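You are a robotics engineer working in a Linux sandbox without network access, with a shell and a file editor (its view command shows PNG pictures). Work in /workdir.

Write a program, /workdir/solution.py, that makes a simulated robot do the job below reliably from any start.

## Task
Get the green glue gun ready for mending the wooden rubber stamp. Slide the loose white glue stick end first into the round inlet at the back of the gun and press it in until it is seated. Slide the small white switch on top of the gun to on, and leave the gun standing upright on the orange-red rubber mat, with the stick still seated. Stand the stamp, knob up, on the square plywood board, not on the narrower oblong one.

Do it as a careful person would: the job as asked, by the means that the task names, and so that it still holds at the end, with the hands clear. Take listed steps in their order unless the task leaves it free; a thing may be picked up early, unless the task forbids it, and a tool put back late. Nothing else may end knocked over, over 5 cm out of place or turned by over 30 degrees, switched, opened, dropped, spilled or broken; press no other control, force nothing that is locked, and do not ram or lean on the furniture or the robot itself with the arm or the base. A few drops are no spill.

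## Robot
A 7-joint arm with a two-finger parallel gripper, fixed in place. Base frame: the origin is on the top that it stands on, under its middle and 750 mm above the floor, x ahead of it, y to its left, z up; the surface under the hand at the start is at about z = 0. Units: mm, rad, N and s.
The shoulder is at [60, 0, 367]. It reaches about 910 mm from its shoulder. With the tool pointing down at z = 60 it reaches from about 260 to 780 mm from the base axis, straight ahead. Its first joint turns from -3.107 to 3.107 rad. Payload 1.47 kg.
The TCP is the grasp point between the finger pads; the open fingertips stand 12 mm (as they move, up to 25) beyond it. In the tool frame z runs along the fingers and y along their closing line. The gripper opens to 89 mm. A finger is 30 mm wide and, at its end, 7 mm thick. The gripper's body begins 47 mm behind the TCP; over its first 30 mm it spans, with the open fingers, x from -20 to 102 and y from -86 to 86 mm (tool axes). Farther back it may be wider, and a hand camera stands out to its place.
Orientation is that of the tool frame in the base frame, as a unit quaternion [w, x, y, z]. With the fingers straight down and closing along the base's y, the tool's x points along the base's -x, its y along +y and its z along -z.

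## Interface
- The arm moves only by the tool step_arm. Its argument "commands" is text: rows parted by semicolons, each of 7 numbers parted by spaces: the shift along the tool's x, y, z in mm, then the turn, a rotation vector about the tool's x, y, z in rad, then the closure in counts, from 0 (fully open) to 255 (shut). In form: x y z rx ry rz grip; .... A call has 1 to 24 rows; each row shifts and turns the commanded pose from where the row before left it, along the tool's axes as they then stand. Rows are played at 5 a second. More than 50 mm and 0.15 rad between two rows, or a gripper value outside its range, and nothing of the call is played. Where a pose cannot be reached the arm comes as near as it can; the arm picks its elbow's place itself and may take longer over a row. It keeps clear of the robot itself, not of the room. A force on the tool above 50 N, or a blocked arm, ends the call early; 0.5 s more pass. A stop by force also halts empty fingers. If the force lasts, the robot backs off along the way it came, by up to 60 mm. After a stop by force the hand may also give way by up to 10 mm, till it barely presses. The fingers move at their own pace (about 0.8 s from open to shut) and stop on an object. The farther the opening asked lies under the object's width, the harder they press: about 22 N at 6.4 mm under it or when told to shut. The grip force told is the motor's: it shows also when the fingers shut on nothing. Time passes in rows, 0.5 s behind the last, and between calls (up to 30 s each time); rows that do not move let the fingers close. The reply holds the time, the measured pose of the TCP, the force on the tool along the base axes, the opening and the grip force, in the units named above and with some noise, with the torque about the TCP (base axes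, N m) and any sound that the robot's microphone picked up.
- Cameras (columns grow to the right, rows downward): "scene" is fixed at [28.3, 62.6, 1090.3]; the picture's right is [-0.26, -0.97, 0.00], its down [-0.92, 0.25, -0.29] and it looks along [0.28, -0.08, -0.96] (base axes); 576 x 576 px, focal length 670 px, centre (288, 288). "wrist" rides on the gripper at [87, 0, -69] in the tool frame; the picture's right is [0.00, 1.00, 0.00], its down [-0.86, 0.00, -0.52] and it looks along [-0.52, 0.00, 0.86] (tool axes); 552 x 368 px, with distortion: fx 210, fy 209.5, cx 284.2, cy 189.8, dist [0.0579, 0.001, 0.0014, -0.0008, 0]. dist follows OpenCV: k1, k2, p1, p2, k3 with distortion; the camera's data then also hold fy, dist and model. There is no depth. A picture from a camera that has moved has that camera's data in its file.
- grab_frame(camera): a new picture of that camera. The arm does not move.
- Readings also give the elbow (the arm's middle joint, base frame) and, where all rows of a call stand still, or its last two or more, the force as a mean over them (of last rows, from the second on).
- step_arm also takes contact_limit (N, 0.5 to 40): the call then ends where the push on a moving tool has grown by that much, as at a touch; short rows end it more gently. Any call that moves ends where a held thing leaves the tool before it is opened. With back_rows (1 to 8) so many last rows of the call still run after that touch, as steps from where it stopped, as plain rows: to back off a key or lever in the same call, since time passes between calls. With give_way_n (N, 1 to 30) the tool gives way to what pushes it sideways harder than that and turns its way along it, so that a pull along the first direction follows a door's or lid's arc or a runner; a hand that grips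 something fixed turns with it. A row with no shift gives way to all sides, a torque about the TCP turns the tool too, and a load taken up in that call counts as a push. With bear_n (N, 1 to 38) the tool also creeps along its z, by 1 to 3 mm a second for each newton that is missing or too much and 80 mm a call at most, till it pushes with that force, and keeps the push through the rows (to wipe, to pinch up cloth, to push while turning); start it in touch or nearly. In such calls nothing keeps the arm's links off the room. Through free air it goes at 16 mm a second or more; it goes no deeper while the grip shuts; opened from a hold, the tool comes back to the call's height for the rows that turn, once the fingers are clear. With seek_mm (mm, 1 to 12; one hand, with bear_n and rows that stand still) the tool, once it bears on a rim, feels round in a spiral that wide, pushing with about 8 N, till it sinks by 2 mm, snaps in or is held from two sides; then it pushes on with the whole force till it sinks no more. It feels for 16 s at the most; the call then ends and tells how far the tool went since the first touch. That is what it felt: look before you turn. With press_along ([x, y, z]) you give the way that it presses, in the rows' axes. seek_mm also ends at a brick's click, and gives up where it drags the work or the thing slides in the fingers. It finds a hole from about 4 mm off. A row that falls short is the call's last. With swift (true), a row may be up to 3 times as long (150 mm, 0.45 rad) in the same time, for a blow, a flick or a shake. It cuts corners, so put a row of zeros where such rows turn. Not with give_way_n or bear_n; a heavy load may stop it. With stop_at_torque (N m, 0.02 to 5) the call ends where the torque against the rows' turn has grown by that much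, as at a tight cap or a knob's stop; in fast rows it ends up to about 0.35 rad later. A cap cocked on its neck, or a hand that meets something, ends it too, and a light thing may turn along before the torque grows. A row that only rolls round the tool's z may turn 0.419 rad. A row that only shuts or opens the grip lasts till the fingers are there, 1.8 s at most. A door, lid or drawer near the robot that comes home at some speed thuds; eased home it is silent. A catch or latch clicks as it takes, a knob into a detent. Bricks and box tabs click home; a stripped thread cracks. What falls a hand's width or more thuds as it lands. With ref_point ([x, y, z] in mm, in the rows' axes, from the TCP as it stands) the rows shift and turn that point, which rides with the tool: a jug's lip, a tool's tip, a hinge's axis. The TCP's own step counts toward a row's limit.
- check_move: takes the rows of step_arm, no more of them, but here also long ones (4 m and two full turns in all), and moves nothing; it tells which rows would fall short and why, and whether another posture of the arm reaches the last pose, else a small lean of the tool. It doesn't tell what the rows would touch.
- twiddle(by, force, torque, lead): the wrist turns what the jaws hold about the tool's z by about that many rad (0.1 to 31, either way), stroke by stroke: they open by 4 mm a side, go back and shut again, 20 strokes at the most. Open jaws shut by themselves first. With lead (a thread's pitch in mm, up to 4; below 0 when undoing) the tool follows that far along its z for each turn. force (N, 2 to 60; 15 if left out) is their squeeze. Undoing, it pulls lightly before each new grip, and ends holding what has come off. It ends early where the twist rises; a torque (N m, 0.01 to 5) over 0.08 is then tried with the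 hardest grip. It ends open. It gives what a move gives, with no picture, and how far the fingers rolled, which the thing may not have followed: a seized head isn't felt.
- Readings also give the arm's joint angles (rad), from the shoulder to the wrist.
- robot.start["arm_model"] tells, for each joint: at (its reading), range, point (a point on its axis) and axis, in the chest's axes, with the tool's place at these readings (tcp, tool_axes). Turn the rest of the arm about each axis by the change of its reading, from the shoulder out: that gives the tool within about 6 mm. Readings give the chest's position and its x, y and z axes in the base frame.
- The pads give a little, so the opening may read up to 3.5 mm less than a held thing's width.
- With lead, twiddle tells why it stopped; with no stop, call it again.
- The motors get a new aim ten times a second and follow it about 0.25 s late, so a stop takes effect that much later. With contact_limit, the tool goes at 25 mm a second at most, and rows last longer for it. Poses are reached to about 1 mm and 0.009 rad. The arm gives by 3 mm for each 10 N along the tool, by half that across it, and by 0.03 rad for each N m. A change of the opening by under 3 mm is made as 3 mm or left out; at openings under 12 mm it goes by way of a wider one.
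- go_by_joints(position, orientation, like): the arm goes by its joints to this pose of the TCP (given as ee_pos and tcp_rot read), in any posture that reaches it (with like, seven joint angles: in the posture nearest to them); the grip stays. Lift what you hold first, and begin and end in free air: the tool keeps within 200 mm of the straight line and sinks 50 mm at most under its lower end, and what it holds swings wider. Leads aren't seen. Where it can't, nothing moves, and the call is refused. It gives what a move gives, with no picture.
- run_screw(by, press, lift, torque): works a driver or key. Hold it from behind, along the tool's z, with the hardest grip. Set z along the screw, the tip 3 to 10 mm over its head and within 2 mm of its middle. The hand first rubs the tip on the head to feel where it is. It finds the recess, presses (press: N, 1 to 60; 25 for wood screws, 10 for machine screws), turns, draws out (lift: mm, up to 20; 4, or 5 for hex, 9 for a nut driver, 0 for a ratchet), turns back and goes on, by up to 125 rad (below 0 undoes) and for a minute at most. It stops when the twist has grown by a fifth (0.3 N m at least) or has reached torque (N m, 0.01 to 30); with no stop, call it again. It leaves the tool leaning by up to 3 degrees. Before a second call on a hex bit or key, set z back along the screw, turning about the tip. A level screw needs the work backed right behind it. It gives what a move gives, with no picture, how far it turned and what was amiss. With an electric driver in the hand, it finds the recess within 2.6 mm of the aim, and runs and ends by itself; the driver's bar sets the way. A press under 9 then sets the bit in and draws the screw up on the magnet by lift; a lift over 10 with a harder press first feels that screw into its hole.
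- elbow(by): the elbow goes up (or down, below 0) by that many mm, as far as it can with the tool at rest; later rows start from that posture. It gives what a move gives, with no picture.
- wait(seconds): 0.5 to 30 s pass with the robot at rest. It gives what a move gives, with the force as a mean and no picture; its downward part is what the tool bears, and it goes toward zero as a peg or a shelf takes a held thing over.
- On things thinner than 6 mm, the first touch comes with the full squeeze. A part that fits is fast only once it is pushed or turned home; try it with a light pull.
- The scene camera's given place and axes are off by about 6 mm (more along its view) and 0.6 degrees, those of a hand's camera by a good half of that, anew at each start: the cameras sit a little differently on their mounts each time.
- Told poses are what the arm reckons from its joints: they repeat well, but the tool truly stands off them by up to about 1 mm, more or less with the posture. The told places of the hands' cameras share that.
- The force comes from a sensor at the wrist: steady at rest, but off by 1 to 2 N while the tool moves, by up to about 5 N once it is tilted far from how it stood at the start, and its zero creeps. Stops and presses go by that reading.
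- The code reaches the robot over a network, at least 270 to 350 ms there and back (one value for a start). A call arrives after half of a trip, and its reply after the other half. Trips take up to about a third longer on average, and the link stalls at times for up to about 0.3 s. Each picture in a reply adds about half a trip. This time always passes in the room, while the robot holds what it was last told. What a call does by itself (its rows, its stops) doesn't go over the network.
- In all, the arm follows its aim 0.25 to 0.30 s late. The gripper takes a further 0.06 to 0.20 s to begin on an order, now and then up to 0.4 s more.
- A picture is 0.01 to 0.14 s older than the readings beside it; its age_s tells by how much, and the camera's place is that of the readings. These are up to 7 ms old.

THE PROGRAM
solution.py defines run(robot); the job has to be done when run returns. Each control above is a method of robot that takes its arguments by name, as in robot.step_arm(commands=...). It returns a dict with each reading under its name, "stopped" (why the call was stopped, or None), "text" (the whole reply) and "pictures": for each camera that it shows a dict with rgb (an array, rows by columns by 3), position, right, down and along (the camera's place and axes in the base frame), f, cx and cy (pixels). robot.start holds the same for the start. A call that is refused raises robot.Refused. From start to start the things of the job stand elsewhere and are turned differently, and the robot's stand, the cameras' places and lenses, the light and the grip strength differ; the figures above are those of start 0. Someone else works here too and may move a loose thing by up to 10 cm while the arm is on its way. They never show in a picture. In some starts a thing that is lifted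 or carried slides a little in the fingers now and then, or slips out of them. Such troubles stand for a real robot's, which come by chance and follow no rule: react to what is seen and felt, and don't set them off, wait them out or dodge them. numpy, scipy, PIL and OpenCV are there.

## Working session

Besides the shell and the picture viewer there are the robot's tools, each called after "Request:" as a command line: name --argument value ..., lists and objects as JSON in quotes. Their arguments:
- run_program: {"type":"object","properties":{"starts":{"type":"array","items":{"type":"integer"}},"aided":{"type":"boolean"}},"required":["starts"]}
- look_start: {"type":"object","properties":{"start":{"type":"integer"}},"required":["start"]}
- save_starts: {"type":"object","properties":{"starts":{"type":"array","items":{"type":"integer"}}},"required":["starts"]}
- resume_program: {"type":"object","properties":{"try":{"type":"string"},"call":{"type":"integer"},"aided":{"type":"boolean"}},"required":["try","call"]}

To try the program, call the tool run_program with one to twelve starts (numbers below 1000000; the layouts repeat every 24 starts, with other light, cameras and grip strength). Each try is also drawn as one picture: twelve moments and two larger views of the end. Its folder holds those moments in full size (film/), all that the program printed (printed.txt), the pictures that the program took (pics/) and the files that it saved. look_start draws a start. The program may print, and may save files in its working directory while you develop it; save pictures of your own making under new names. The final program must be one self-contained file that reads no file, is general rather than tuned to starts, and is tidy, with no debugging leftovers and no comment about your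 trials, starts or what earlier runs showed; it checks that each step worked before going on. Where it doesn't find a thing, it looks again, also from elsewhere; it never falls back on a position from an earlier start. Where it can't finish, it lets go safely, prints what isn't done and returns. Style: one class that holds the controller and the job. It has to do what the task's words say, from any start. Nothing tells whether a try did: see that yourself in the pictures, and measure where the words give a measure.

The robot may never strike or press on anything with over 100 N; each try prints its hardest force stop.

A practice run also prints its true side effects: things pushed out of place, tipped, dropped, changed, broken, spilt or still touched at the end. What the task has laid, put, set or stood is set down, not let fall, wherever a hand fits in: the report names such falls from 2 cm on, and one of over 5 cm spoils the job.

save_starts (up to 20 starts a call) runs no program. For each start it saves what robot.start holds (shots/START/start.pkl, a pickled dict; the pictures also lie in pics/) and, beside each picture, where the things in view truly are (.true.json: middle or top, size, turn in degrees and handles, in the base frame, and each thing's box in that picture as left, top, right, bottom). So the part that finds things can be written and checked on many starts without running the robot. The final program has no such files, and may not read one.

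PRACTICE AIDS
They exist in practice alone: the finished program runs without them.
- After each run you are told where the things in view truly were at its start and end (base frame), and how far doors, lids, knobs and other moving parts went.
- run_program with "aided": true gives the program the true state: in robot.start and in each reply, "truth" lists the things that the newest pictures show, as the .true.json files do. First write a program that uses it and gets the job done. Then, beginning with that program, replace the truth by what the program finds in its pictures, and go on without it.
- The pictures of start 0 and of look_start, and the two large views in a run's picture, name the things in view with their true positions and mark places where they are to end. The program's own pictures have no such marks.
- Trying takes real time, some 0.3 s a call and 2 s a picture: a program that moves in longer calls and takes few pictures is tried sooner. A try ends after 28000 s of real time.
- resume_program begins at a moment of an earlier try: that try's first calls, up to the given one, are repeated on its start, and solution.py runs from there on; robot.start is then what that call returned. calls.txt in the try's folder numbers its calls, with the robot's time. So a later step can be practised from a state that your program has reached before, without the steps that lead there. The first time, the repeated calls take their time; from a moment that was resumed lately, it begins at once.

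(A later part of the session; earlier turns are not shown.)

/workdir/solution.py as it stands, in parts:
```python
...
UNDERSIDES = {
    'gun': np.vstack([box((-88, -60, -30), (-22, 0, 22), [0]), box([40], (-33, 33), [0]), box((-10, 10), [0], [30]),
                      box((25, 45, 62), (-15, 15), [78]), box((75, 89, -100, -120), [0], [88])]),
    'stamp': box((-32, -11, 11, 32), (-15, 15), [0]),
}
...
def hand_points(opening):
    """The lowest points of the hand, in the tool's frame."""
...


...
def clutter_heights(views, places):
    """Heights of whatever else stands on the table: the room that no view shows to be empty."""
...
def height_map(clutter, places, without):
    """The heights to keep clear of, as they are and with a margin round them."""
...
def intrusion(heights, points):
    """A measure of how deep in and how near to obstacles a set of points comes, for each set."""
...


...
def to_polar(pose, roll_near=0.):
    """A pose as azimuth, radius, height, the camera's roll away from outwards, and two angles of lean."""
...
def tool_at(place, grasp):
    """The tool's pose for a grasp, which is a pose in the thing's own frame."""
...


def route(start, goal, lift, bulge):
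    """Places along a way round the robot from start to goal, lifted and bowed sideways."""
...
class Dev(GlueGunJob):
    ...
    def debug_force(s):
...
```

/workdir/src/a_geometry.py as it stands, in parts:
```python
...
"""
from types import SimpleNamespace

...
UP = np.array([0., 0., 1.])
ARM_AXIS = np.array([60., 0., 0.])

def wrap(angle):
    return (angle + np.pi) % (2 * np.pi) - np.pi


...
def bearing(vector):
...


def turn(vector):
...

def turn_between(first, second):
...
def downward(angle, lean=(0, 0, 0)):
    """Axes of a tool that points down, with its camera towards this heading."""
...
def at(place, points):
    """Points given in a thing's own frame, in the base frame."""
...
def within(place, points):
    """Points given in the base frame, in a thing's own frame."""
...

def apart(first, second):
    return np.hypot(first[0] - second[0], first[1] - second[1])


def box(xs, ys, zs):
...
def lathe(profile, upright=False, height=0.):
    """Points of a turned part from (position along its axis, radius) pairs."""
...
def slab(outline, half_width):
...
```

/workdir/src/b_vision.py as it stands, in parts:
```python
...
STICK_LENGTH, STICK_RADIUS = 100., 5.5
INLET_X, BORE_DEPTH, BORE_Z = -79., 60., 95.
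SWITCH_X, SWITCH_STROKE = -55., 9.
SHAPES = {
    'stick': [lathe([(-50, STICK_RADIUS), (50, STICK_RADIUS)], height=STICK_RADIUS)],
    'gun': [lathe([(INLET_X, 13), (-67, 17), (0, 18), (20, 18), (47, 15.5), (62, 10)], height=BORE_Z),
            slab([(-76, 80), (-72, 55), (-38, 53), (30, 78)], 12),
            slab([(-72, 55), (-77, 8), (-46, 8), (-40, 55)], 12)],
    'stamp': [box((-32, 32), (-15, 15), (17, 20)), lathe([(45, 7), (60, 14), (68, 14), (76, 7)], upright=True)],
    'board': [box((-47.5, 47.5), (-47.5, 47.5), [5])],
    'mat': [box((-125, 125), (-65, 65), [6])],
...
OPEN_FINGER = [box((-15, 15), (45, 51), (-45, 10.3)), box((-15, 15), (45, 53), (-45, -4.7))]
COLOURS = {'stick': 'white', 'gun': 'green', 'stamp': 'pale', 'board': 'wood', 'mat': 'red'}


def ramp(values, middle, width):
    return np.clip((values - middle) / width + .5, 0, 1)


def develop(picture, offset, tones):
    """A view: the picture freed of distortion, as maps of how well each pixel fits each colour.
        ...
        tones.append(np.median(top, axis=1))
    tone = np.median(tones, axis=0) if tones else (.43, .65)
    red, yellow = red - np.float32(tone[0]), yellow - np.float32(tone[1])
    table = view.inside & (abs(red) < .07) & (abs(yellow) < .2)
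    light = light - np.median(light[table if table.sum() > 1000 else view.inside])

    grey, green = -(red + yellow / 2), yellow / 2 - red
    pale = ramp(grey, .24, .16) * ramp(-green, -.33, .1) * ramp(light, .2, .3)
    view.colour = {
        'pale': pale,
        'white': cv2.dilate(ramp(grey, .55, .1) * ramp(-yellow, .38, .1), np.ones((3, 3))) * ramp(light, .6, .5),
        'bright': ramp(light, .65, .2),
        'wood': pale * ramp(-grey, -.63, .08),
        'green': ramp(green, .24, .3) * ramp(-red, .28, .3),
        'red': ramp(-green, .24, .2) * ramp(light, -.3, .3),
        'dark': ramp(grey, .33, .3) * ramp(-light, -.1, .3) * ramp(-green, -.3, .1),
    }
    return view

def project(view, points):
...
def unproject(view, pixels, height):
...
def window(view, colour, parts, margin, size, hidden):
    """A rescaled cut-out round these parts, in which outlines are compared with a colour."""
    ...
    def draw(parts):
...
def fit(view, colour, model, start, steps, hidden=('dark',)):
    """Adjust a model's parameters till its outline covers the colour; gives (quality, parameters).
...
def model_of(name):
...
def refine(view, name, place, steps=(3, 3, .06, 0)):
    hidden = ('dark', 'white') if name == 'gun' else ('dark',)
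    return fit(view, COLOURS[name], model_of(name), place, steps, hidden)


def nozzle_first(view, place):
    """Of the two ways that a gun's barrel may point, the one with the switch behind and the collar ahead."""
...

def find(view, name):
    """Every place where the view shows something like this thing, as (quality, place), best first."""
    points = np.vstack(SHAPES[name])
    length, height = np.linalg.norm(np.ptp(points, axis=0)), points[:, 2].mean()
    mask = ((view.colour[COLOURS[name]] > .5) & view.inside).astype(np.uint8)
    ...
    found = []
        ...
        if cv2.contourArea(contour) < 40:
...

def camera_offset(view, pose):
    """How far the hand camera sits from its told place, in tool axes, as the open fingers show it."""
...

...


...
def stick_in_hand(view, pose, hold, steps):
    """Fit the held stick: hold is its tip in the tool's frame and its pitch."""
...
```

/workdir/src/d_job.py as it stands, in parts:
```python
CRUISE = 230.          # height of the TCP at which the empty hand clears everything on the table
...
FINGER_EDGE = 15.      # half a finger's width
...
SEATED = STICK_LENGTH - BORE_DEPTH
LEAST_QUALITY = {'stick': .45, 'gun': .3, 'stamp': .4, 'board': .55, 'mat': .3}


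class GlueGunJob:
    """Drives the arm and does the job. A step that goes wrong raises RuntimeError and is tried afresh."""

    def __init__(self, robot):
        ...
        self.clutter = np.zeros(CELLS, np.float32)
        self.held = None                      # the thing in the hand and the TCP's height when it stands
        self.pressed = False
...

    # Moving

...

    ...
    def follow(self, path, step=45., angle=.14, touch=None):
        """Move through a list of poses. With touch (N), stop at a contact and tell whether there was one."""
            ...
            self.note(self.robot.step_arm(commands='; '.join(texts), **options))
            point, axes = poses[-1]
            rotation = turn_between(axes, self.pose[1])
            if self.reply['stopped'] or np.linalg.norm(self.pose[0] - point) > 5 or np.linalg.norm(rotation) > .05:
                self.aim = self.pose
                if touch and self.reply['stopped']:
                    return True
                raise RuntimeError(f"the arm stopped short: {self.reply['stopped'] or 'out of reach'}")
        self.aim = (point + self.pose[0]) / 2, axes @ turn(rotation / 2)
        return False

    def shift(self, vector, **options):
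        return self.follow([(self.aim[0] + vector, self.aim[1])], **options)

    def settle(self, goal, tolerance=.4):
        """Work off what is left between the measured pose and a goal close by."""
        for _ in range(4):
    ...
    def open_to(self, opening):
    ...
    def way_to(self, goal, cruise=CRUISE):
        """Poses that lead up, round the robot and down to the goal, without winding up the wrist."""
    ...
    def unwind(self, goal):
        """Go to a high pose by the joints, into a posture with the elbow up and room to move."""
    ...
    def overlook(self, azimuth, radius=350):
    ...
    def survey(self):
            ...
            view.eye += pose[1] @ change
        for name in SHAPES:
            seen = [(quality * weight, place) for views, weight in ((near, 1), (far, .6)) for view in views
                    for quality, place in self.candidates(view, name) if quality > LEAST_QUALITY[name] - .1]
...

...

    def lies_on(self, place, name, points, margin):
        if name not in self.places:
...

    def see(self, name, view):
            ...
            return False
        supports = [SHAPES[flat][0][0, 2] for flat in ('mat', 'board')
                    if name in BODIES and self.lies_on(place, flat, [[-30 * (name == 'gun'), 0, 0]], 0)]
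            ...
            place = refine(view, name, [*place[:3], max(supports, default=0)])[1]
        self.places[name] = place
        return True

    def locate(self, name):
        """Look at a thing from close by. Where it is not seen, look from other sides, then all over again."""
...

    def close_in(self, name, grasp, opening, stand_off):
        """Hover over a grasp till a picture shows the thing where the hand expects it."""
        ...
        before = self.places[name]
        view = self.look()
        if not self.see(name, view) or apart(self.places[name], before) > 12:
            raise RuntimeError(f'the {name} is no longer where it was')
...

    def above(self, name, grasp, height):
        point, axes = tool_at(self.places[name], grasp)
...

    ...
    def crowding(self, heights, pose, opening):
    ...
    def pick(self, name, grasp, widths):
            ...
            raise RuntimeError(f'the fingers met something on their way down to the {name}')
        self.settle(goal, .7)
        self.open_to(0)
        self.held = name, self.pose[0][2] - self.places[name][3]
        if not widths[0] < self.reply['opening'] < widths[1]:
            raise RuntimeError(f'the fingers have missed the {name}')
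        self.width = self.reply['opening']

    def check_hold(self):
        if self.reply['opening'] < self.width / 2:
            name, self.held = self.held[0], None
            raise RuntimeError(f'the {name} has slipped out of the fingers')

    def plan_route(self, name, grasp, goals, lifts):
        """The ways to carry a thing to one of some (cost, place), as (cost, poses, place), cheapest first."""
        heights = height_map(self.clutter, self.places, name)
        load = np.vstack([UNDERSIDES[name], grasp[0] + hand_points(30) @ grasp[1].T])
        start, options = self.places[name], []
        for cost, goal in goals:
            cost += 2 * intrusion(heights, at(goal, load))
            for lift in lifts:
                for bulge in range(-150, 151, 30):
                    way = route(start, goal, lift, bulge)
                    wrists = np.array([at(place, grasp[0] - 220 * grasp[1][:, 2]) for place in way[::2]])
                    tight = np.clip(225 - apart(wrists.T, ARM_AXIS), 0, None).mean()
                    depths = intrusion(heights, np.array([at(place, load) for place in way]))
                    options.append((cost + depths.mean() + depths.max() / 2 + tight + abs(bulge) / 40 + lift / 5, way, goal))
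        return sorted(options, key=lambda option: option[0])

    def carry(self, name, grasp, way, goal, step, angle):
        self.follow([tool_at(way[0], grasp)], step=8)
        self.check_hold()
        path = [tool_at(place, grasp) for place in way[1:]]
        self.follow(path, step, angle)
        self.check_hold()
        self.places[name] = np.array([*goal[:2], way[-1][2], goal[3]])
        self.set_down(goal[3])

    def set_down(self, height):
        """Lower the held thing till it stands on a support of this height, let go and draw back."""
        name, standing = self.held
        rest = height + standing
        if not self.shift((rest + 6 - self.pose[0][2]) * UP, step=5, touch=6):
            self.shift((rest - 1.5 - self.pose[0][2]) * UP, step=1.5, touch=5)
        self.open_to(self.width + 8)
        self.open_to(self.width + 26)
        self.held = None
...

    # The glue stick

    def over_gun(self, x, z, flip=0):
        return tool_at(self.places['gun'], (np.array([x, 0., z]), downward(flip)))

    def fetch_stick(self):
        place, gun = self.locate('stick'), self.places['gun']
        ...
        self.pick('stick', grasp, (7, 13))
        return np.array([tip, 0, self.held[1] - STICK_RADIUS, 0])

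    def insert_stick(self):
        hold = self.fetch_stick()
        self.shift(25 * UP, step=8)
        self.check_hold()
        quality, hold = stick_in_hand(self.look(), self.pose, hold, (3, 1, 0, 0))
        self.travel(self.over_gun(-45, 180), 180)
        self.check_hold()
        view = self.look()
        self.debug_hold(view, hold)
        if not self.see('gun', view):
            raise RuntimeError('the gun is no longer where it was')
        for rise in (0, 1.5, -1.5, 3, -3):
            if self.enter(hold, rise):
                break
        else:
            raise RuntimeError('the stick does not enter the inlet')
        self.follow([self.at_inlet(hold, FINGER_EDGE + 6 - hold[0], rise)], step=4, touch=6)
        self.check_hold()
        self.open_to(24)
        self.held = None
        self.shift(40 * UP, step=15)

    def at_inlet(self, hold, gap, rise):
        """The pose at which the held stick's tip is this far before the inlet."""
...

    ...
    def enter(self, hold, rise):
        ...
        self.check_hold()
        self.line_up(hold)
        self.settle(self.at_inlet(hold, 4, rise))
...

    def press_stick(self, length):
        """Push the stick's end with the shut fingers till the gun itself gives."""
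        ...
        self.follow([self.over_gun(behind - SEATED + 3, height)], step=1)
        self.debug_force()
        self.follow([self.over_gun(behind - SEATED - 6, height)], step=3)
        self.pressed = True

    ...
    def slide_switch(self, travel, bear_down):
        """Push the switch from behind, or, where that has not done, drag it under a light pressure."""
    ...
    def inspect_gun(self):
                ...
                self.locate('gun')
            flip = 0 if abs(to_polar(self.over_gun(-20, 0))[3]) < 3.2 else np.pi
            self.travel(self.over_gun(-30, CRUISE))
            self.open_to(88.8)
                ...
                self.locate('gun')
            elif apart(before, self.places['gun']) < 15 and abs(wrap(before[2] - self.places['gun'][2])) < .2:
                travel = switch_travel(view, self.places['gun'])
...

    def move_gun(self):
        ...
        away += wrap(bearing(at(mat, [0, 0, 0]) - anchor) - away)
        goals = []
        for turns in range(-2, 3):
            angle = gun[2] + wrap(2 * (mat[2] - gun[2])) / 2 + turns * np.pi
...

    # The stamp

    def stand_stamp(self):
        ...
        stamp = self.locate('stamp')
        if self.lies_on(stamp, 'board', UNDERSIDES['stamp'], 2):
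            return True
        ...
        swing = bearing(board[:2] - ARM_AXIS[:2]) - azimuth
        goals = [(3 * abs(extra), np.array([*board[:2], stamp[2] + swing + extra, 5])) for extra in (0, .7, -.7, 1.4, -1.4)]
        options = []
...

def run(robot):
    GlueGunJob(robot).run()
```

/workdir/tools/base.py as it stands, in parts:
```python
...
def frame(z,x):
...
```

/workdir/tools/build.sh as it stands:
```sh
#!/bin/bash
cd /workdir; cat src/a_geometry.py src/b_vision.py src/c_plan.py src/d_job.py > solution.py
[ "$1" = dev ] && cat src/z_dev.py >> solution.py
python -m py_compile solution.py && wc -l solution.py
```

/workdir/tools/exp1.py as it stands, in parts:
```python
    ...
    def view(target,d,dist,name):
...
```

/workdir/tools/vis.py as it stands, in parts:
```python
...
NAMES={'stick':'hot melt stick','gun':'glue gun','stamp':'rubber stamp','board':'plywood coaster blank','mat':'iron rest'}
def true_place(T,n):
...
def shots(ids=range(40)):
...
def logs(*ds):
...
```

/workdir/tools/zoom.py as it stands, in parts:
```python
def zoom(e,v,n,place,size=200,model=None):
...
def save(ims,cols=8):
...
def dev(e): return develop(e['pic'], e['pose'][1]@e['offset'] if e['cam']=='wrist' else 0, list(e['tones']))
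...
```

```bash
cd /workdir && python - <<'E'
import re
s=open('src/b_vision.py').read()
s=s.replace("INLET_X, BORE_DEPTH, BORE_Z = -79., 60., 95.","INLET_X, BORE_DEPTH, BORE_Z = -75., 56., 95.")
s=s.replace("SWITCH_X, SWITCH_STROKE = -55., 9.","SWITCH_X, SWITCH_STROKE = -55.5, 9.")
s=s.replace("""[lathe([(INLET_X, 13), (-67, 17), (0, 18), (20, 18), (47, 15.5), (62, 10)], height=BORE_Z),
            slab([(-76, 80), (-72, 55), (-38, 53), (30, 78)], 12),
            slab([(-72, 55), (-77, 8), (-46, 8), (-40, 55)], 12)],""","""[lathe([(INLET_X, 12.4), (-63, 16), (0, 16.8), (25, 17), (49, 14.6), (60.5, 9)], height=BORE_Z),
            slab([(-71, 80), (-68, 55), (-38, 53), (30, 78)], 12),
            slab([(-68, 55), (-76, 8), (-46, 8), (-40, 55)], 12)],""")
s=s.replace("""    view.colour = {
        'pale': pale,
""","""    around = cv2.GaussianBlur(light * pale, (0, 0), 6) / (cv2.GaussianBlur(pale, (0, 0), 6) + 1e-3)
    view.colour = {
        'pale': pale,
        'raised': pale * ramp(light - around, .03, .08),
""")
open('src/b_vision.py','w').write(s)
E
cat > tools/t1.py <<'E'
exec(open('/workdir/tools/vis.py').read()); exec(open('/workdir/tools/zoom.py').read())
L=list(logs('020_start10'))
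ims=[]
def paint(v): return cv2.cvtColor(np.uint8(v.colour['raised']*255),cv2.COLOR_GRAY2BGR)
for k in (24,27,28,29,30,33,34,35):
    e=L[k]; v=dev(e)
    p=true_place(L[30]['truth'],'stamp'); p[3]=5
    q,pp=fit(v,'raised',model_of('stamp'),p,(3,3,.06,0),())
    print(k,round(q,2),np.round(pp-p,2))
    ims.append(zoom(e,v,'stamp',pp,240))
save(ims)
import collections
print(collections.Counter((n,e['truth'][NAMES[n]].get('foot_top_z',[None])[0]) for e in shots() for n in NAMES if NAMES[n] in e['truth']))
E
python tools/t1.py
```

```text
24 -0.53 [-15.53   9.29  -0.46   0.  ]
27 0.36 [-0.51  0.42 -0.01  0.  ]
28 0.34 [-0.56  0.78 -0.02  0.  ]
29 0.44 [0.08 0.47 0.   0.  ]
30 0.42 [-0.82 -1.72  0.03  0.  ]
33 0.55 [ 0.55 -0.84  0.01  0.  ]
34 0.47 [ 0.27 -1.03 -0.02  0.  ]
35 0.42 [-0.   -1.31  0.03  0.  ]
Counter({('stick', -1.0): 80, ('gun', -1.0): 80, ('stamp', 0.0): 80, ('board', 0.0): 80, ('mat', None): 80})
```

View /workdir/tmp/f.png

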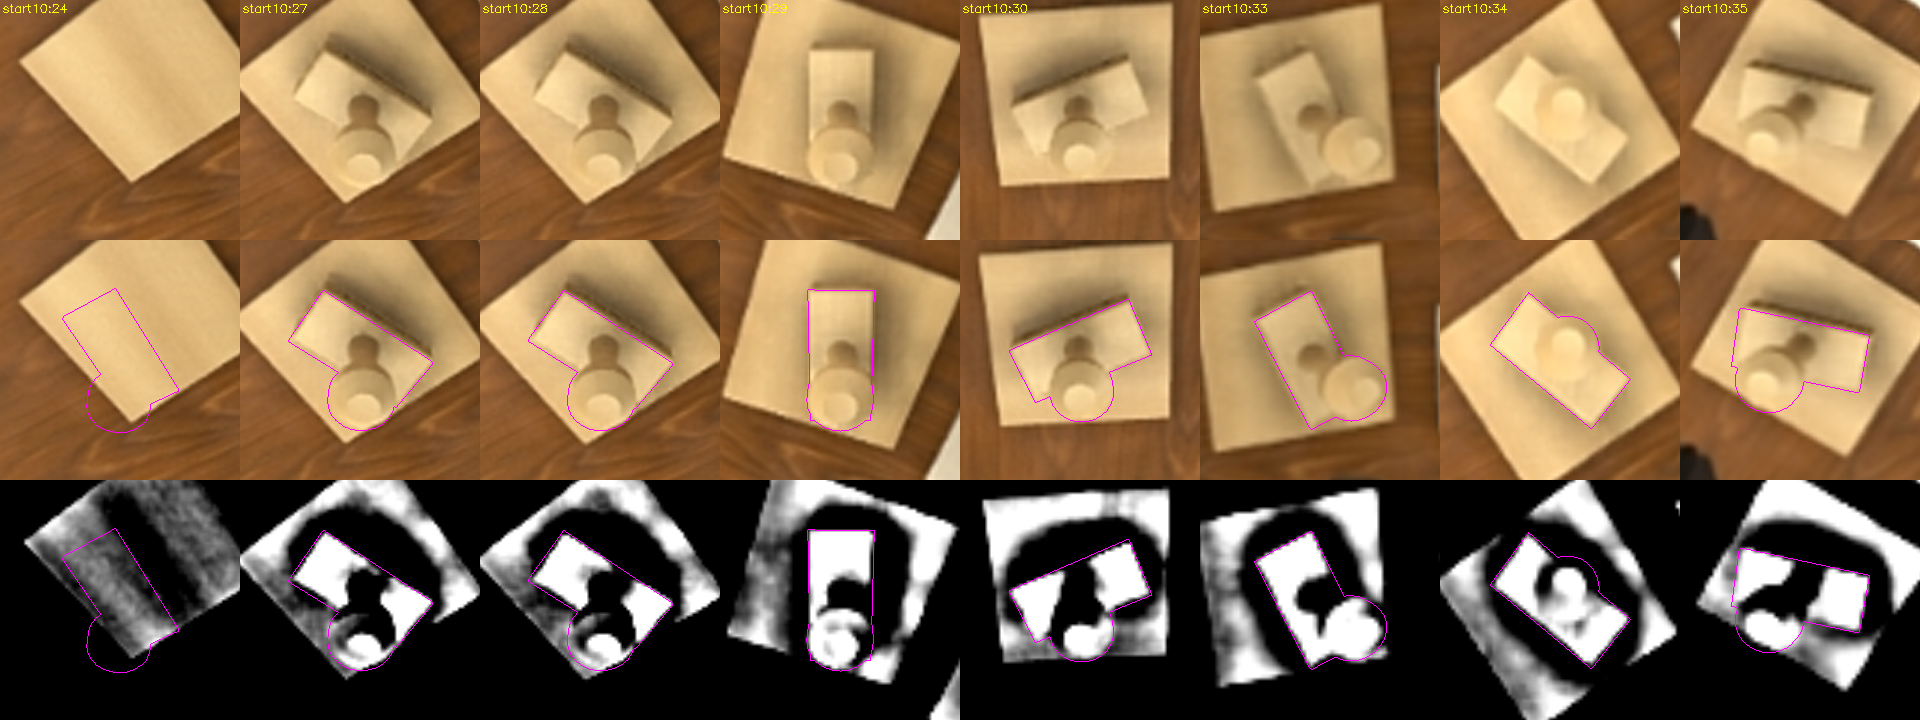

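```bash
cd /workdir && python - <<'E'
s=open('src/b_vision.py').read()
old=s[s.index("def find(view, name):"):s.index("def camera_offset")]
new='''def search(view, name, centre, support, margin):
    """The best fit of a thing, turned any way, within a margin round a point, as (quality, place)."""
    model, height = model_of(name), support + np.vstack(SHAPES[name])[:, 2].mean()
    cut = window(view, COLOURS[name], model([*centre, 0, support]) + model([*centre, np.pi / 2, support]),
                 margin, 130, ('dark',))
    anchor = (project(view, np.array([*centre, height])) - cut.low) * cut.zoom
    guesses = [(-np.inf, [*centre, 0, support])]
    for angle in np.arange(0, np.pi, np.pi / 18):
        mask = np.float32(cut.draw(model([*centre, angle, support])))
        left, top, width, depth = cv2.boundingRect(np.uint8(mask))
        if width:
            scores = cv2.matchTemplate(cut.gain, mask[top:top + depth, left:left + width], cv2.TM_CCORR)
            _, score, _, corner = cv2.minMaxLoc(scores)
            pixel = (anchor + corner - (left, top)) / cut.zoom + cut.low
            guesses.append((score, [*unproject(view, [pixel], height)[0, :2], angle, support]))
    place = np.array(max(guesses)[1])
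    return refine(view, name, nozzle_first(view, place) if name == 'gun' else place)


def find(view, name):
    """Every place where the view shows something like this thing, as (quality, place)."""
    points = np.vstack(SHAPES[name])
    length, height = np.linalg.norm(np.ptp(points, axis=0)), points[:, 2].mean()
    mask = np.uint8((view.colour[COLOURS[name]] > .5) & view.inside)
    mask = cv2.morphologyEx(mask, cv2.MORPH_OPEN, np.ones((2, 2) if name == 'stick' else (3, 3)))
    found = []
    for contour in cv2.findContours(mask, cv2.RETR_EXTERNAL, cv2.CHAIN_APPROX_NONE)[0]:
        if cv2.contourArea(contour) >= 40:
            centre, sides, _ = cv2.minAreaRect(np.float32(unproject(view, contour[:, 0], height)[:, :2]))
            if .4 * length < max(sides) < 2.2 * length and 90 < apart(centre, ARM_AXIS) < 720:
                found.append(search(view, name, centre, 0, max(sides) / 2))
    return found


'''
s=s.replace(old,new)
s=s.replace("""    'board': [box(""","""    'stamp top': [box((-32, -14), (-15, 15), [20]), box((14, 32), (-15, 15), [20]),
                  lathe([(71, 11), (76, 7)], upright=True)],
    'board': [box(""")
s=s.replace("'stamp': 'pale', ","'stamp': 'pale', 'stamp top': 'raised', ")
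open('src/b_vision.py','w').write(s)
E
cat > tools/t1.py <<'E'
exec(open('/workdir/tools/vis.py').read()); exec(open('/workdir/tools/zoom.py').read())
L=list(logs('020_start10'))
ims=[]
def paint(v): return cv2.cvtColor(np.uint8(v.colour['raised']*255),cv2.COLOR_GRAY2BGR)
for k in (24,27,28,29,30,33,34,35):
    e=L[k]; v=dev(e)
    p=true_place(L[30]['truth'],'stamp'); p[3]=5
    q,pp=search(v,'stamp top',true_place(L[30]['truth'],'board')[:2],5,30)
    print(k,round(q,2),np.round(pp-p,2))
    ims.append(zoom(e,v,'stamp top',pp,200))
save(ims)
E
python tools/t1.py
```

```text
24 -0.1 [24.99 24.05  1.24  0.  ]
27 0.46 [-0.03 -0.66 -0.01  0.  ]
28 0.42 [-0.3  -0.46 -0.    0.  ]
29 0.44 [-0.8   1.28 -0.02  0.  ]
30 0.5 [-1.03 -1.65  0.01  0.  ]
33 0.5 [ 0.28  0.03 -0.    0.  ]
34 0.58 [-1.23 -1.43 -0.    0.  ]
35 0.37 [ 0.6  -1.67  0.01  0.  ]
```

```bash
cd /workdir && cp src/d_job.py tmp/d_job_v1.py && python - <<'E'
s=open('src/d_job.py').read()
def rep(a,b,new):
    global s
    i=s.index(a); j=s.index(b,i)
    s=s[:i]+new+s[j:]
rep("LEAST_QUALITY =","\n\nclass GlueGunJob","""LEAST_QUALITY = {'gun': .3, 'mat': .3, 'board': .55, 'stick': .5, 'stamp': .55}
SYMMETRY = {'gun': 2 * np.pi, 'mat': np.pi, 'board': np.pi / 2, 'stick': np.pi, 'stamp': np.pi}
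STEPS = ('seat the glue stick', 'switch the gun on', 'stand the gun on the mat', 'stand the stamp on the board')
""")
rep("        self.held = None                      #","    # Moving","""        self.held = None                      # the thing in the hand, with what was read at the grasp
        self.pressed = False                  # whether the stick has been pushed home
        self.switch_tries = 0
        self.done = dict.fromkeys(STEPS, False)

""")
rep("            point, axes = poses[-1]","    def shift","""            point, axes = poses[-1]
            rotation = turn_between(axes, self.pose[1])
            if self.reply['stopped'] or np.linalg.norm(self.pose[0] - point) > 5 or np.linalg.norm(rotation) > .05:
                self.aim = self.pose
                self.check_hold()
                if touch and self.reply['stopped']:
                    return True
                raise RuntimeError(f"the arm stopped short: {self.reply['stopped'] or 'out of reach'}")
            self.check_hold()
            if self.held:
                self.held.trail += poses
        self.aim = (point + self.pose[0]) / 2, axes @ turn(rotation / 2)
        return False

""")
rep("        for name in SHAPES:\n            seen","    def lies_on","""        for name, least in LEAST_QUALITY.items():
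            seen = [(quality * weight, place) for views, weight in ((near, 1), (far, .6)) for view in views
                    for quality, place in self.candidates(view, name) if quality > least - .15]
            self.places.pop(name, None)
            if seen:
                self.places[name] = max(seen, key=lambda one: one[0] + sum(
                    quality ** 2 for quality, place in seen if apart(place, one[1]) < 35))[1]
        self.clutter = clutter_heights(near, self.places)
        return True

    def candidates(self, view, name):
        found = find(view, name)
        if name == 'stamp' and 'board' in self.places:
            found.append(stamp_on_board(view, self.places['board']))
        return [(quality, place) for quality, place in found
                if not any(name == kind and apart(place, decoy) < 25 for kind, decoy in self.decoys)]

""")
rep("        self.places[name] = place\n        return True","    def locate","""        place[2] = known[2] + wrap(place[2] - known[2], SYMMETRY[name])
        self.places[name] = place
        return True

    def has_moved(self, name, before, shift):
        return apart(self.places[name], before) > shift or abs(self.places[name][2] - before[2]) > .2

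""")
rep("        view = self.look()\n        if not self.see(name, view) or apart","    def above","""        if not self.see(name, self.look()) or self.has_moved(name, before, 12):
            raise RuntimeError(f'the {name} is no longer where it was')

""")
rep("        self.held = name, self.pose","    # The glue stick","""        width = self.reply['opening']
        if not widths[0] < width < widths[1]:
            self.open_to(opening)
            raise RuntimeError(f'the fingers have missed the {name}')
        self.held = SimpleNamespace(name=name, width=width, standing=self.pose[0][2] - self.places[name][3],
                                    support=self.places[name][3], trail=[])

    def check_hold(self):
        if self.held and self.reply['opening'] < self.held.width / 2:
            name, self.held = self.held.name, None
            self.places[name] = np.array([*self.pose[0][:2], self.places[name][2], 0])
            raise RuntimeError(f'the {name} has slipped out of the fingers')

    def plan_routes(self, name, grasp, support, spots):
        \"\"\"Ways to carry a thing to one of some (cost, place in the support's frame), cheapest first.\"\"\"
        heights = height_map(self.clutter, self.places, name)
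        load = np.vstack([UNDERSIDES[name], grasp[0] + hand_points(30) @ grasp[1].T])
        routes = []
        for cost, spot in spots:
            goal = compose(self.places[support], spot)
            cost += 2 * intrusion(heights, at(goal, load))
            for lift in LIFTS[name]:
                for bulge in range(-150, 151, 30):
                    way = route(self.places[name], goal, lift, bulge)
                    wrists = np.array([at(place, grasp[0] - 220 * grasp[1][:, 2]) for place in way[::2]])
                    tight = np.clip(225 - apart(wrists.T, ARM_AXIS), 0, None).mean()
                    depths = intrusion(heights, np.array([at(place, load) for place in way]))
                    routes.append((cost + depths.mean() + depths.max() / 2 + tight + abs(bulge) / 40 + lift / 5, way))
        return sorted(routes, key=lambda option: option[0])

    def carry(self, name, grasp, support, spots):
        \"\"\"Carry the held thing low over the table to its support, and set it down once that is seen below it.\"\"\"
        height = top_of(support)
        for _ in range(3):
            routes = self.plan_routes(name, grasp, support, spots)
            way = self.first_in_reach([(cost, lambda way=way: [tool_at(place, grasp) for place in way], way)
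                                       for cost, way in routes[:4] + routes[4:120:8]], f'the way to the {support}')
            self.follow([tool_at(way[0], grasp)], step=8)
            self.follow([tool_at(place, grasp) for place in way[1:]], step=20, angle=.1)
            self.places[name] = np.array([*way[-1][:3], height])
            before = self.places[support]
            if not (self.see(support, self.look()) and self.has_moved(support, before, 10)):
                break
        self.set_down(height)

    def set_down(self, height):
        \"\"\"Lower the held thing till it stands on a support of this height, let go and draw back.\"\"\"
        rest = height + self.held.standing
        if not self.shift((rest + 6 - self.pose[0][2]) * UP, step=5, touch=6):
            self.shift((rest - 1.5 - self.pose[0][2]) * UP, step=1.5, touch=5)
        self.let_go(26)
        self.shift(-70 * self.aim[1][:, 2], step=20)

    def let_go(self, room):
        width, self.held = self.held.width, None
        self.open_to(width + 8)
        self.open_to(width + room)

""")
s=s.replace("""        self.settle(goal, .7)
        self.open_to(0)
""","""        self.settle(goal, .7)
        opening = self.reply['opening']
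        self.open_to(0)
""")
rep("    def over_gun","    def fetch_stick","""    def over_gun(self, x, z):
        return tool_at(self.places['gun'], (np.array([x, 0., z]), downward(0)))

""")
s=s.replace("self.held[1] - STICK_RADIUS","self.held.standing - STICK_RADIUS")
rep("    def insert_stick","    def at_inlet","""    def insert_stick(self):
        hold = self.fetch_stick()
        self.shift(25 * UP, step=8)
        hold = stick_in_hand(self.look(), self.pose, hold, (3, 1, 0, 0))[1]
        for _ in range(3):
            before = self.places['gun']
            self.travel(self.over_gun(-60, 180), 180)
            if not self.see('gun', self.look()):
                raise RuntimeError('the gun is no longer where it was')
            if not self.has_moved('gun', before, 12):
                break
        rise = next((rise for rise in (0, 1.5, -1.5, 3, -3) if self.enter(hold, rise)), None)
        if rise is None:
            raise RuntimeError('the stick does not enter the inlet')
        self.follow([self.at_inlet(hold, FINGER_EDGE + 6 - hold[0], rise)], step=4, touch=6)
        self.let_go(14)
        del self.places['stick']
        self.shift(40 * UP, step=15)

""")
s=s.replace("        self.check_hold()\n        self.line_up(hold)","        self.line_up(hold)")
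s=s.replace("""step=2)
        self.check_hold()
""","""step=2)
""")
s=s.replace("        self.debug_force()\n","")
s=s.replace("            flip = 0 if abs(to_polar(self.over_gun(-20, 0))[3]) < 3.2 else np.pi\n","")
s=s.replace("elif apart(before, self.places['gun']) < 15 and abs(wrap(before[2] - self.places['gun'][2])) < .2:","elif not self.has_moved('gun', before, 15):")
rep("        goals = []\n        for turns","    # The stamp","""        spots = []
        for turns in range(-2, 3):
            angle = gun[2] + wrap(mat[2] - gun[2], np.pi) + turns * np.pi
            twist = max(0, abs(angle - away) - 1.4)
            for along in (0, -15, 15, -28, 28) if twist < 1 else ():
                spots.append((150 * twist + 3 * abs(angle - gun[2]) + abs(along) / 4, (along, 0, angle - mat[2], top_of('mat'))))
        options = []
        for flip in (0, np.pi):
            grasp = np.array([-43., 0, 87]), downward(flip)
            roll = to_polar(tool_at(gun, grasp))[3]
            for cost, way in self.plan_routes('gun', grasp, 'mat', spots)[:40:4]:
                end = roll + way[-1][2] - gun[2] - bearing(way[-1][:2] - ARM_AXIS[:2]) + azimuth
                cost += 100 * max(0, abs(end) - 2.8, abs(roll) - 2.8)
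                options.append((cost, lambda grasp=grasp, way=way: self.way_to(tool_at(gun, grasp)) + [
                    tool_at(place, grasp) for place in way], grasp))
        grasp = self.first_in_reach(options, 'the way to the mat')
        self.close_in('gun', grasp, 62, 125)
        self.pick('gun', grasp, (26, 37))
        self.carry('gun', grasp, 'mat', spots)

    def prepare_gun(self):
        \"\"\"Do whichever of the gun's steps is next; tells whether all of them hold.\"\"\"
        length, travel = self.inspect_gun()
        seated = length is not None and length < SEATED + 2.5 and self.pressed
        on = travel > SWITCH_STROKE - 2
        placed = self.lies_on(self.places['gun'], 'mat', UNDERSIDES['gun'][:11], 6)
        self.done.update(zip(STEPS, (seated, on, placed)))
        if length is None:
            self.pressed = False
            self.insert_stick()
        elif not seated:
            self.press_stick(length)
        elif not on:
            self.switch_tries += 1
            self.slide_switch(travel, self.switch_tries % 2 == 0)
        elif not placed:
            self.move_gun()
        return seated and on and placed

""")
rep("        if self.lies_on(stamp, 'board'","        heights =","""        self.done[STEPS[3]] = self.lies_on(stamp, 'board', UNDERSIDES['stamp'], 2)
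        if self.done[STEPS[3]]:
            return True
""")
rep("        goals = [(3 * abs(extra)","def run(robot)","""        spots = [(3 * abs(extra), (0, 0, stamp[2] + swing + extra - board[2], top_of('board')))
                 for extra in (0, .7, -.7, 1.4, -1.4)]
        options = []
        for roll in (0, .6, -.6, 1.2, -1.2, 1.8, -1.8, 2.4, -2.4):
            for lean in (0, .2, .4, .55):
                axes = turn((azimuth - stamp[2]) * UP) @ downward(roll, (0, lean, 0))
                grasp = 64 * UP - 8 * axes[:, 2], axes
                first = tool_at(stamp, grasp)
                ends = [(cost, tool_at(compose(board, spot), grasp)) for cost, spot in spots]
                cost, last = min(((cost + self.crowding(heights, pose, 52), pose) for cost, pose in ends),
                                 key=lambda end: end[0])
                cost += self.crowding(heights, first, 52) + 3 * abs(roll) + 20 * lean
                options.append((cost, lambda first=first, last=last: self.way_to(first) + [last], grasp))
        grasp = self.first_in_reach(options, 'the stamp')
        self.close_in('stamp', grasp, 54, 85)
        self.pick('stamp', grasp, (21, 31))
        self.carry('stamp', grasp, 'board', spots)
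        return False

    # The whole job

    def recover(self):
        \"\"\"Take whatever is in the hand back the way it came, set it down, and lift the hand clear.\"\"\"
        if self.held:
            with suppress(RuntimeError, self.robot.Refused):
                self.follow([pose for pose in self.held.trail[::-1] if pose[0][2] > self.held.standing + 12], step=25)
        if self.held:
            with suppress(RuntimeError, self.robot.Refused):
                self.set_down(self.held.support)
        with suppress(RuntimeError, self.robot.Refused):
            self.shift(max(0, CRUISE - self.pose[0][2]) * UP, step=25)
        with suppress(RuntimeError, self.robot.Refused):
            self.unwind(self.overlook(to_polar(self.pose)[0]))

    def attempt(self, step, tries):
        \"\"\"Repeat a step till it tells that all is well.\"\"\"
        for _ in range(tries):
            try:
                if step():
                    return True
            except (RuntimeError, self.robot.Refused) as trouble:
                print(f'Setback: {trouble}.')
                self.recover()
        return False

    def run(self):
        self.attempt(self.survey, 3)
        gun_ready = self.attempt(self.prepare_gun, 12)
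        self.attempt(self.stand_stamp, 6)
        if gun_ready:
            self.attempt(self.prepare_gun, 5)
        self.recover()
        undone = [step for step in STEPS if not self.done[step]]
        print(f"Not done: {', '.join(undone)}." if undone else 'The job is done.')


""")
s=s.replace("supports = [SHAPES[flat][0][0, 2] for flat","supports = [top_of(flat) for flat")
s=s.replace("STEPS = (","LIFTS = {'gun': (28, 55, 90), 'stamp': (18, 45, 90, 135)}\nSTEPS = (")
open('src/d_job.py','w').write(s)

s=open('src/a_geometry.py').read()
s=s.replace("from types import","from contextlib import suppress\nfrom types import")
s=s.replace("""def wrap(angle):
    return (angle + np.pi) % (2 * np.pi) - np.pi
""","""def wrap(angle, period=2 * np.pi):
    return (angle + period / 2) % period - period / 2
""")
s=s.replace("def apart(",'''def compose(place, local):
    """A place given in a thing's own frame, in the base frame."""
    return np.array([*at(place, [*local[:2], 0])[:2], place[2] + local[2], place[3] + local[3]])


def apart(''')
open('src/a_geometry.py','w').write(s)

s=open('src/b_vision.py').read()
s=s.replace("def camera_offset",'''def stamp_on_board(view, board):
    """The stamp has the board's colour, so on the board it is told by its lit top, which never fits as neatly."""
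    quality, place = search(view, 'stamp top', board[:2], top_of('board'), 30)
    return quality + .35, place


def camera_offset''')
s=s.replace("def ramp(","""def top_of(support):
    return SHAPES[support][0][0, 2]


def ramp(""")
s=s.replace("""    hidden = ('dark', 'white') if name == 'gun' else ('dark',)
""","""    hidden = {'gun': ('dark', 'white'), 'mat': ('dark', 'white', 'green')}.get(name, ('dark',))
""")
open('src/b_vision.py','w').write(s)
E
cat > src/z_dev.py <<'E'


import pickle, time
NAMES={'stick':'hot melt stick','gun':'glue gun','stamp':'rubber stamp','board':'plywood coaster blank','mat':'iron rest'}
class Dev(GlueGunJob):
    def __init__(s, robot):
        s.truth={}; s.log=[]; s.stage='start'; s.lines=[]; s.t0=time.time(); s.checks=0; s.path=[]
        super().__init__(robot)
    def say(s,*a,loud=False):
        line=f"[{s.reply['time']:.0f}] "+' '.join(str(np.round(x,1)) if isinstance(x,(np.ndarray,float)) else str(x) for x in a)
        s.lines.append(line)
        if loud: print(line[:200])
    def take(s,rep):
        for t in rep.get('truth') or []: s.truth[t['name']]=t
    def note(s,rep):
        s.take(rep); r=super().note(rep); s.path.append((s.stage,rep['time'],s.pose,rep['ft_force'],rep['ft_torque'],rep['opening'],rep['joint angles'],getattr(getattr(s,'held',None),'name',None)))
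        extra=[l for l in rep['text'].split('\n') if l.split(':')[0] not in ('time','ee_pos','tcp_rot','ft_force','ft_torque','opening','finger_force','joint angles','elbow','chest position','chest axes','mean force','stopped') and not l.startswith(('joints allow','stopped'))]
        if rep['stopped'] or (extra and rep['time']>0): s.say('   reply',s.pose[0],'F',rep['ft_force'],'op',rep['opening'],str(rep['stopped'])[:70],[e[:150] for e in extra])
        return r
    def true(s,n):
        t=s.truth.get(NAMES[n])
        if t is None: return None
        c=t.get('centre',t.get('top')); return np.array([c[0],c[1],np.radians(t['yaw']+(90 if n in('stick','mat') else 0)),0])
    def err(s,n):
        t=s.true(n)
        if t is None or n not in s.places: return ''
        p=s.places[n]; return np.array([*within(t,at(p,[0,0,0]))[:2],np.degrees(wrap(p[2]-t[2],SYMMETRY[n]))])
    def look(s,camera='wrist'):
        rep=s.robot.grab_frame(camera=camera); s.take(rep); picture=rep['pictures'][camera]
        s.log.append(dict(name=s.stage,cam=camera,pic=picture,pose=s.pose,truth=dict(s.truth),opening=s.reply['opening'],offset=s.offset.copy(),places={k:v.copy() for k,v in s.places.items()},tones=list(s.tones[camera]),held=s.held and s.held.name))
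        if s.held and NAMES[s.held.name] in s.truth:
            t=s.truth[NAMES[s.held.name]]; s.say(f'  inhand #{len(s.log)-1}',s.held.name,(np.array(t['centre'])-s.pose[0])@s.pose[1],'tilt',t.get('tilt'),'op',s.reply['opening'])
        return develop(picture, s.pose[1] @ s.offset if camera == 'wrist' else 0, s.tones[camera])
    def see(s,n,view):
        before=s.places[n].copy(); ok=super().see(n,view); q=refine(view,n,s.places[n])[0]
        if n=='stamp' and s.places[n][3]: q=stamp_on_board(view,s.places['board'])[0]
        s.say(f'  see #{len(s.log)-1}',n,ok,f'q={q:.2f}','shift',float(apart(before,s.places[n])),'err',s.err(n),loud=not ok or apart(before,s.places[n])>15); return ok
    def survey(s):
        s.stage='survey'; r=super().survey(); s.say('survey offset',s.offset,*[x for n in LEAST_QUALITY for x in (n,s.err(n) if n in s.places else 'MISSING')]); return r
    def line_up(s,hold):
        d=super().line_up(hold); s.say(f'  line_up #{len(s.log)-1}',d,'hold',hold,'err',s.err('gun')); return d
    def enter(s,hold,rise):
        ok=super().enter(hold,rise); s.say('  enter',rise,ok,'F',s.reply['ft_force'],loud=not ok); return ok
    def first_in_reach(s,options,what):
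        s.checks=0; c=super().first_in_reach(options,what); s.say('  plan',what,'checks',s.checks,'cost',float(sorted(o[0] for o in options)[s.checks-1]),*(('lift',float(c[0][3]),'turn',float(np.degrees(c[-1][2]-c[0][2])),'from',c[0][:2],'mid',c[10][:2],'to',c[-1][:2]) if isinstance(c,np.ndarray) else ())); return c
    def reachable(s,path):
        s.checks+=1; return super().reachable(path)
    def pick(s,n,g,w):
        super().pick(n,g,w); s.say('  picked',n,s.reply['opening'],s.pose[0],'polar',to_polar(s.pose)[3:],'j',np.array(s.reply['joint angles']))
    def inspect_gun(s):
        s.stage='inspect'; length,travel=super().inspect_gun(); T=s.truth; tl=None
        if NAMES['stick'] in T and NAMES['gun'] in T: tl=float(INLET_X+50-within(s.true('gun'),np.array(T[NAMES['stick']]['centre']))[0])
        s.say('state length',length,'true',tl,'switch',travel,'true',T.get('glue gun switch',{}).get('now'),'tilt',T.get(NAMES['gun'],{}).get('tilt')); return length,travel
def _stage(name):
    def f(s,*a,**k):
        s.stage=name; s.say('>',name); return getattr(GlueGunJob,name)(s,*a,**k)
    setattr(Dev,name,f)
for _n in ('insert_stick','press_stick','slide_switch','move_gun','stand_stamp','recover'): _stage(_n)
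_trace=trace_cord
def trace_cord(views,gun):
    a,w=_trace(views,gun); JOB.say('  cord anchor',a,'winding',float(np.degrees(w))); return a,w
_print=print
def print(*a):
    _print(*a)
    if not str(a[0]).startswith('['): JOB.lines.append('!!! '+str(a[0]))
def run(robot):
    global JOB
    job=JOB=Dev(robot)
    try: job.run()
    finally:
        job.say('real',time.time()-job.t0)
        open('dev.txt','w').write('\n'.join(job.lines)+'\n'); pickle.dump(job.log,open('log.pkl','wb')); pickle.dump((job.clutter,job.path),open('clutter.pkl','wb'))
E
tools/build.sh dev; python -m pyflakes solution.py 2>/dev/null | head; sed -n '/def see/,/def close_in/p' src/d_job.py
```

```text
1065 solution.py
    def see(self, name, view):
        """Bring a thing's place up to date from a view; tells whether the view shows it."""
        known = self.places[name]
        quality, place = refine(view, name, known)
        if quality < LEAST_QUALITY[name] + .15 or apart(place, known) > 10:
            others = [entry for entry in self.candidates(view, name) if apart(entry[1], known) < 220]
            quality, place = max([(quality, place)] + others, key=lambda entry: entry[0])
        if quality < LEAST_QUALITY[name]:
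            return False
        supports = [top_of(flat) for flat in ('mat', 'board')
                    if name in BODIES and self.lies_on(place, flat, [[-30 * (name == 'gun'), 0, 0]], 0)]
        if place[3] != max(supports, default=0):
            place = refine(view, name, [*place[:3], max(supports, default=0)])[1]
        place[2] = known[2] + wrap(place[2] - known[2], SYMMETRY[name])
        self.places[name] = place
        return True

    def has_moved(self, name, before, shift):
        return apart(self.places[name], before) > shift or abs(self.places[name][2] - before[2]) > .2

    def locate(self, name):
        """Look at a thing from close by. Where it is not seen, look from other sides, then all over again."""
        for _ in range(2):
            for roll, height in ((0, CRUISE), (.9, 290), (-.9, 290)) if name in self.places else ():
                place = self.places[name]
                azimuth = bearing(place[:2] - ARM_AXIS[:2])
                point = at(place, [0, 0, 0]) + 45 * heading(azimuth + roll)
                self.travel(from_polar([bearing(point - ARM_AXIS), np.clip(apart(point, ARM_AXIS), 250, 680), height, roll, 0, 0]))
                if self.see(name, self.look()):
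                    return self.places[name]
            if name in self.places:
                self.decoys.append((name, self.places[name]))
            self.survey()
            self.decoys = [entry for entry in self.decoys if name in self.places or entry[0] != name]
        raise RuntimeError(f'the {name} is not to be found')

    def close_in(self, name, grasp, opening, stand_off):
```

```bash
cd /workdir && python - <<'E'
s=open('src/d_job.py').read()
s=s.replace("support=self.places[name][3], trail=[])","origin=self.places[name], trail=[])")
s=s.replace("""            with suppress(RuntimeError, self.robot.Refused):
                self.follow([pose for pose in self.held.trail[::-1] if pose[0][2] > self.held.standing + 12], step=25)
""","""            way_back = [pose for pose in self.held.trail[::-1] if pose[0][2] > self.held.standing + 12]
            self.places[self.held.name] = self.held.origin
            with suppress(RuntimeError, self.robot.Refused):
                self.follow([self.aim] + way_back, step=25)
""")
s=s.replace("self.set_down(self.held.support)","self.set_down(self.held.origin[3])")
open('src/d_job.py','w').write(s)
E
tools/build.sh dev
```

```text
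1067 solution.py
```

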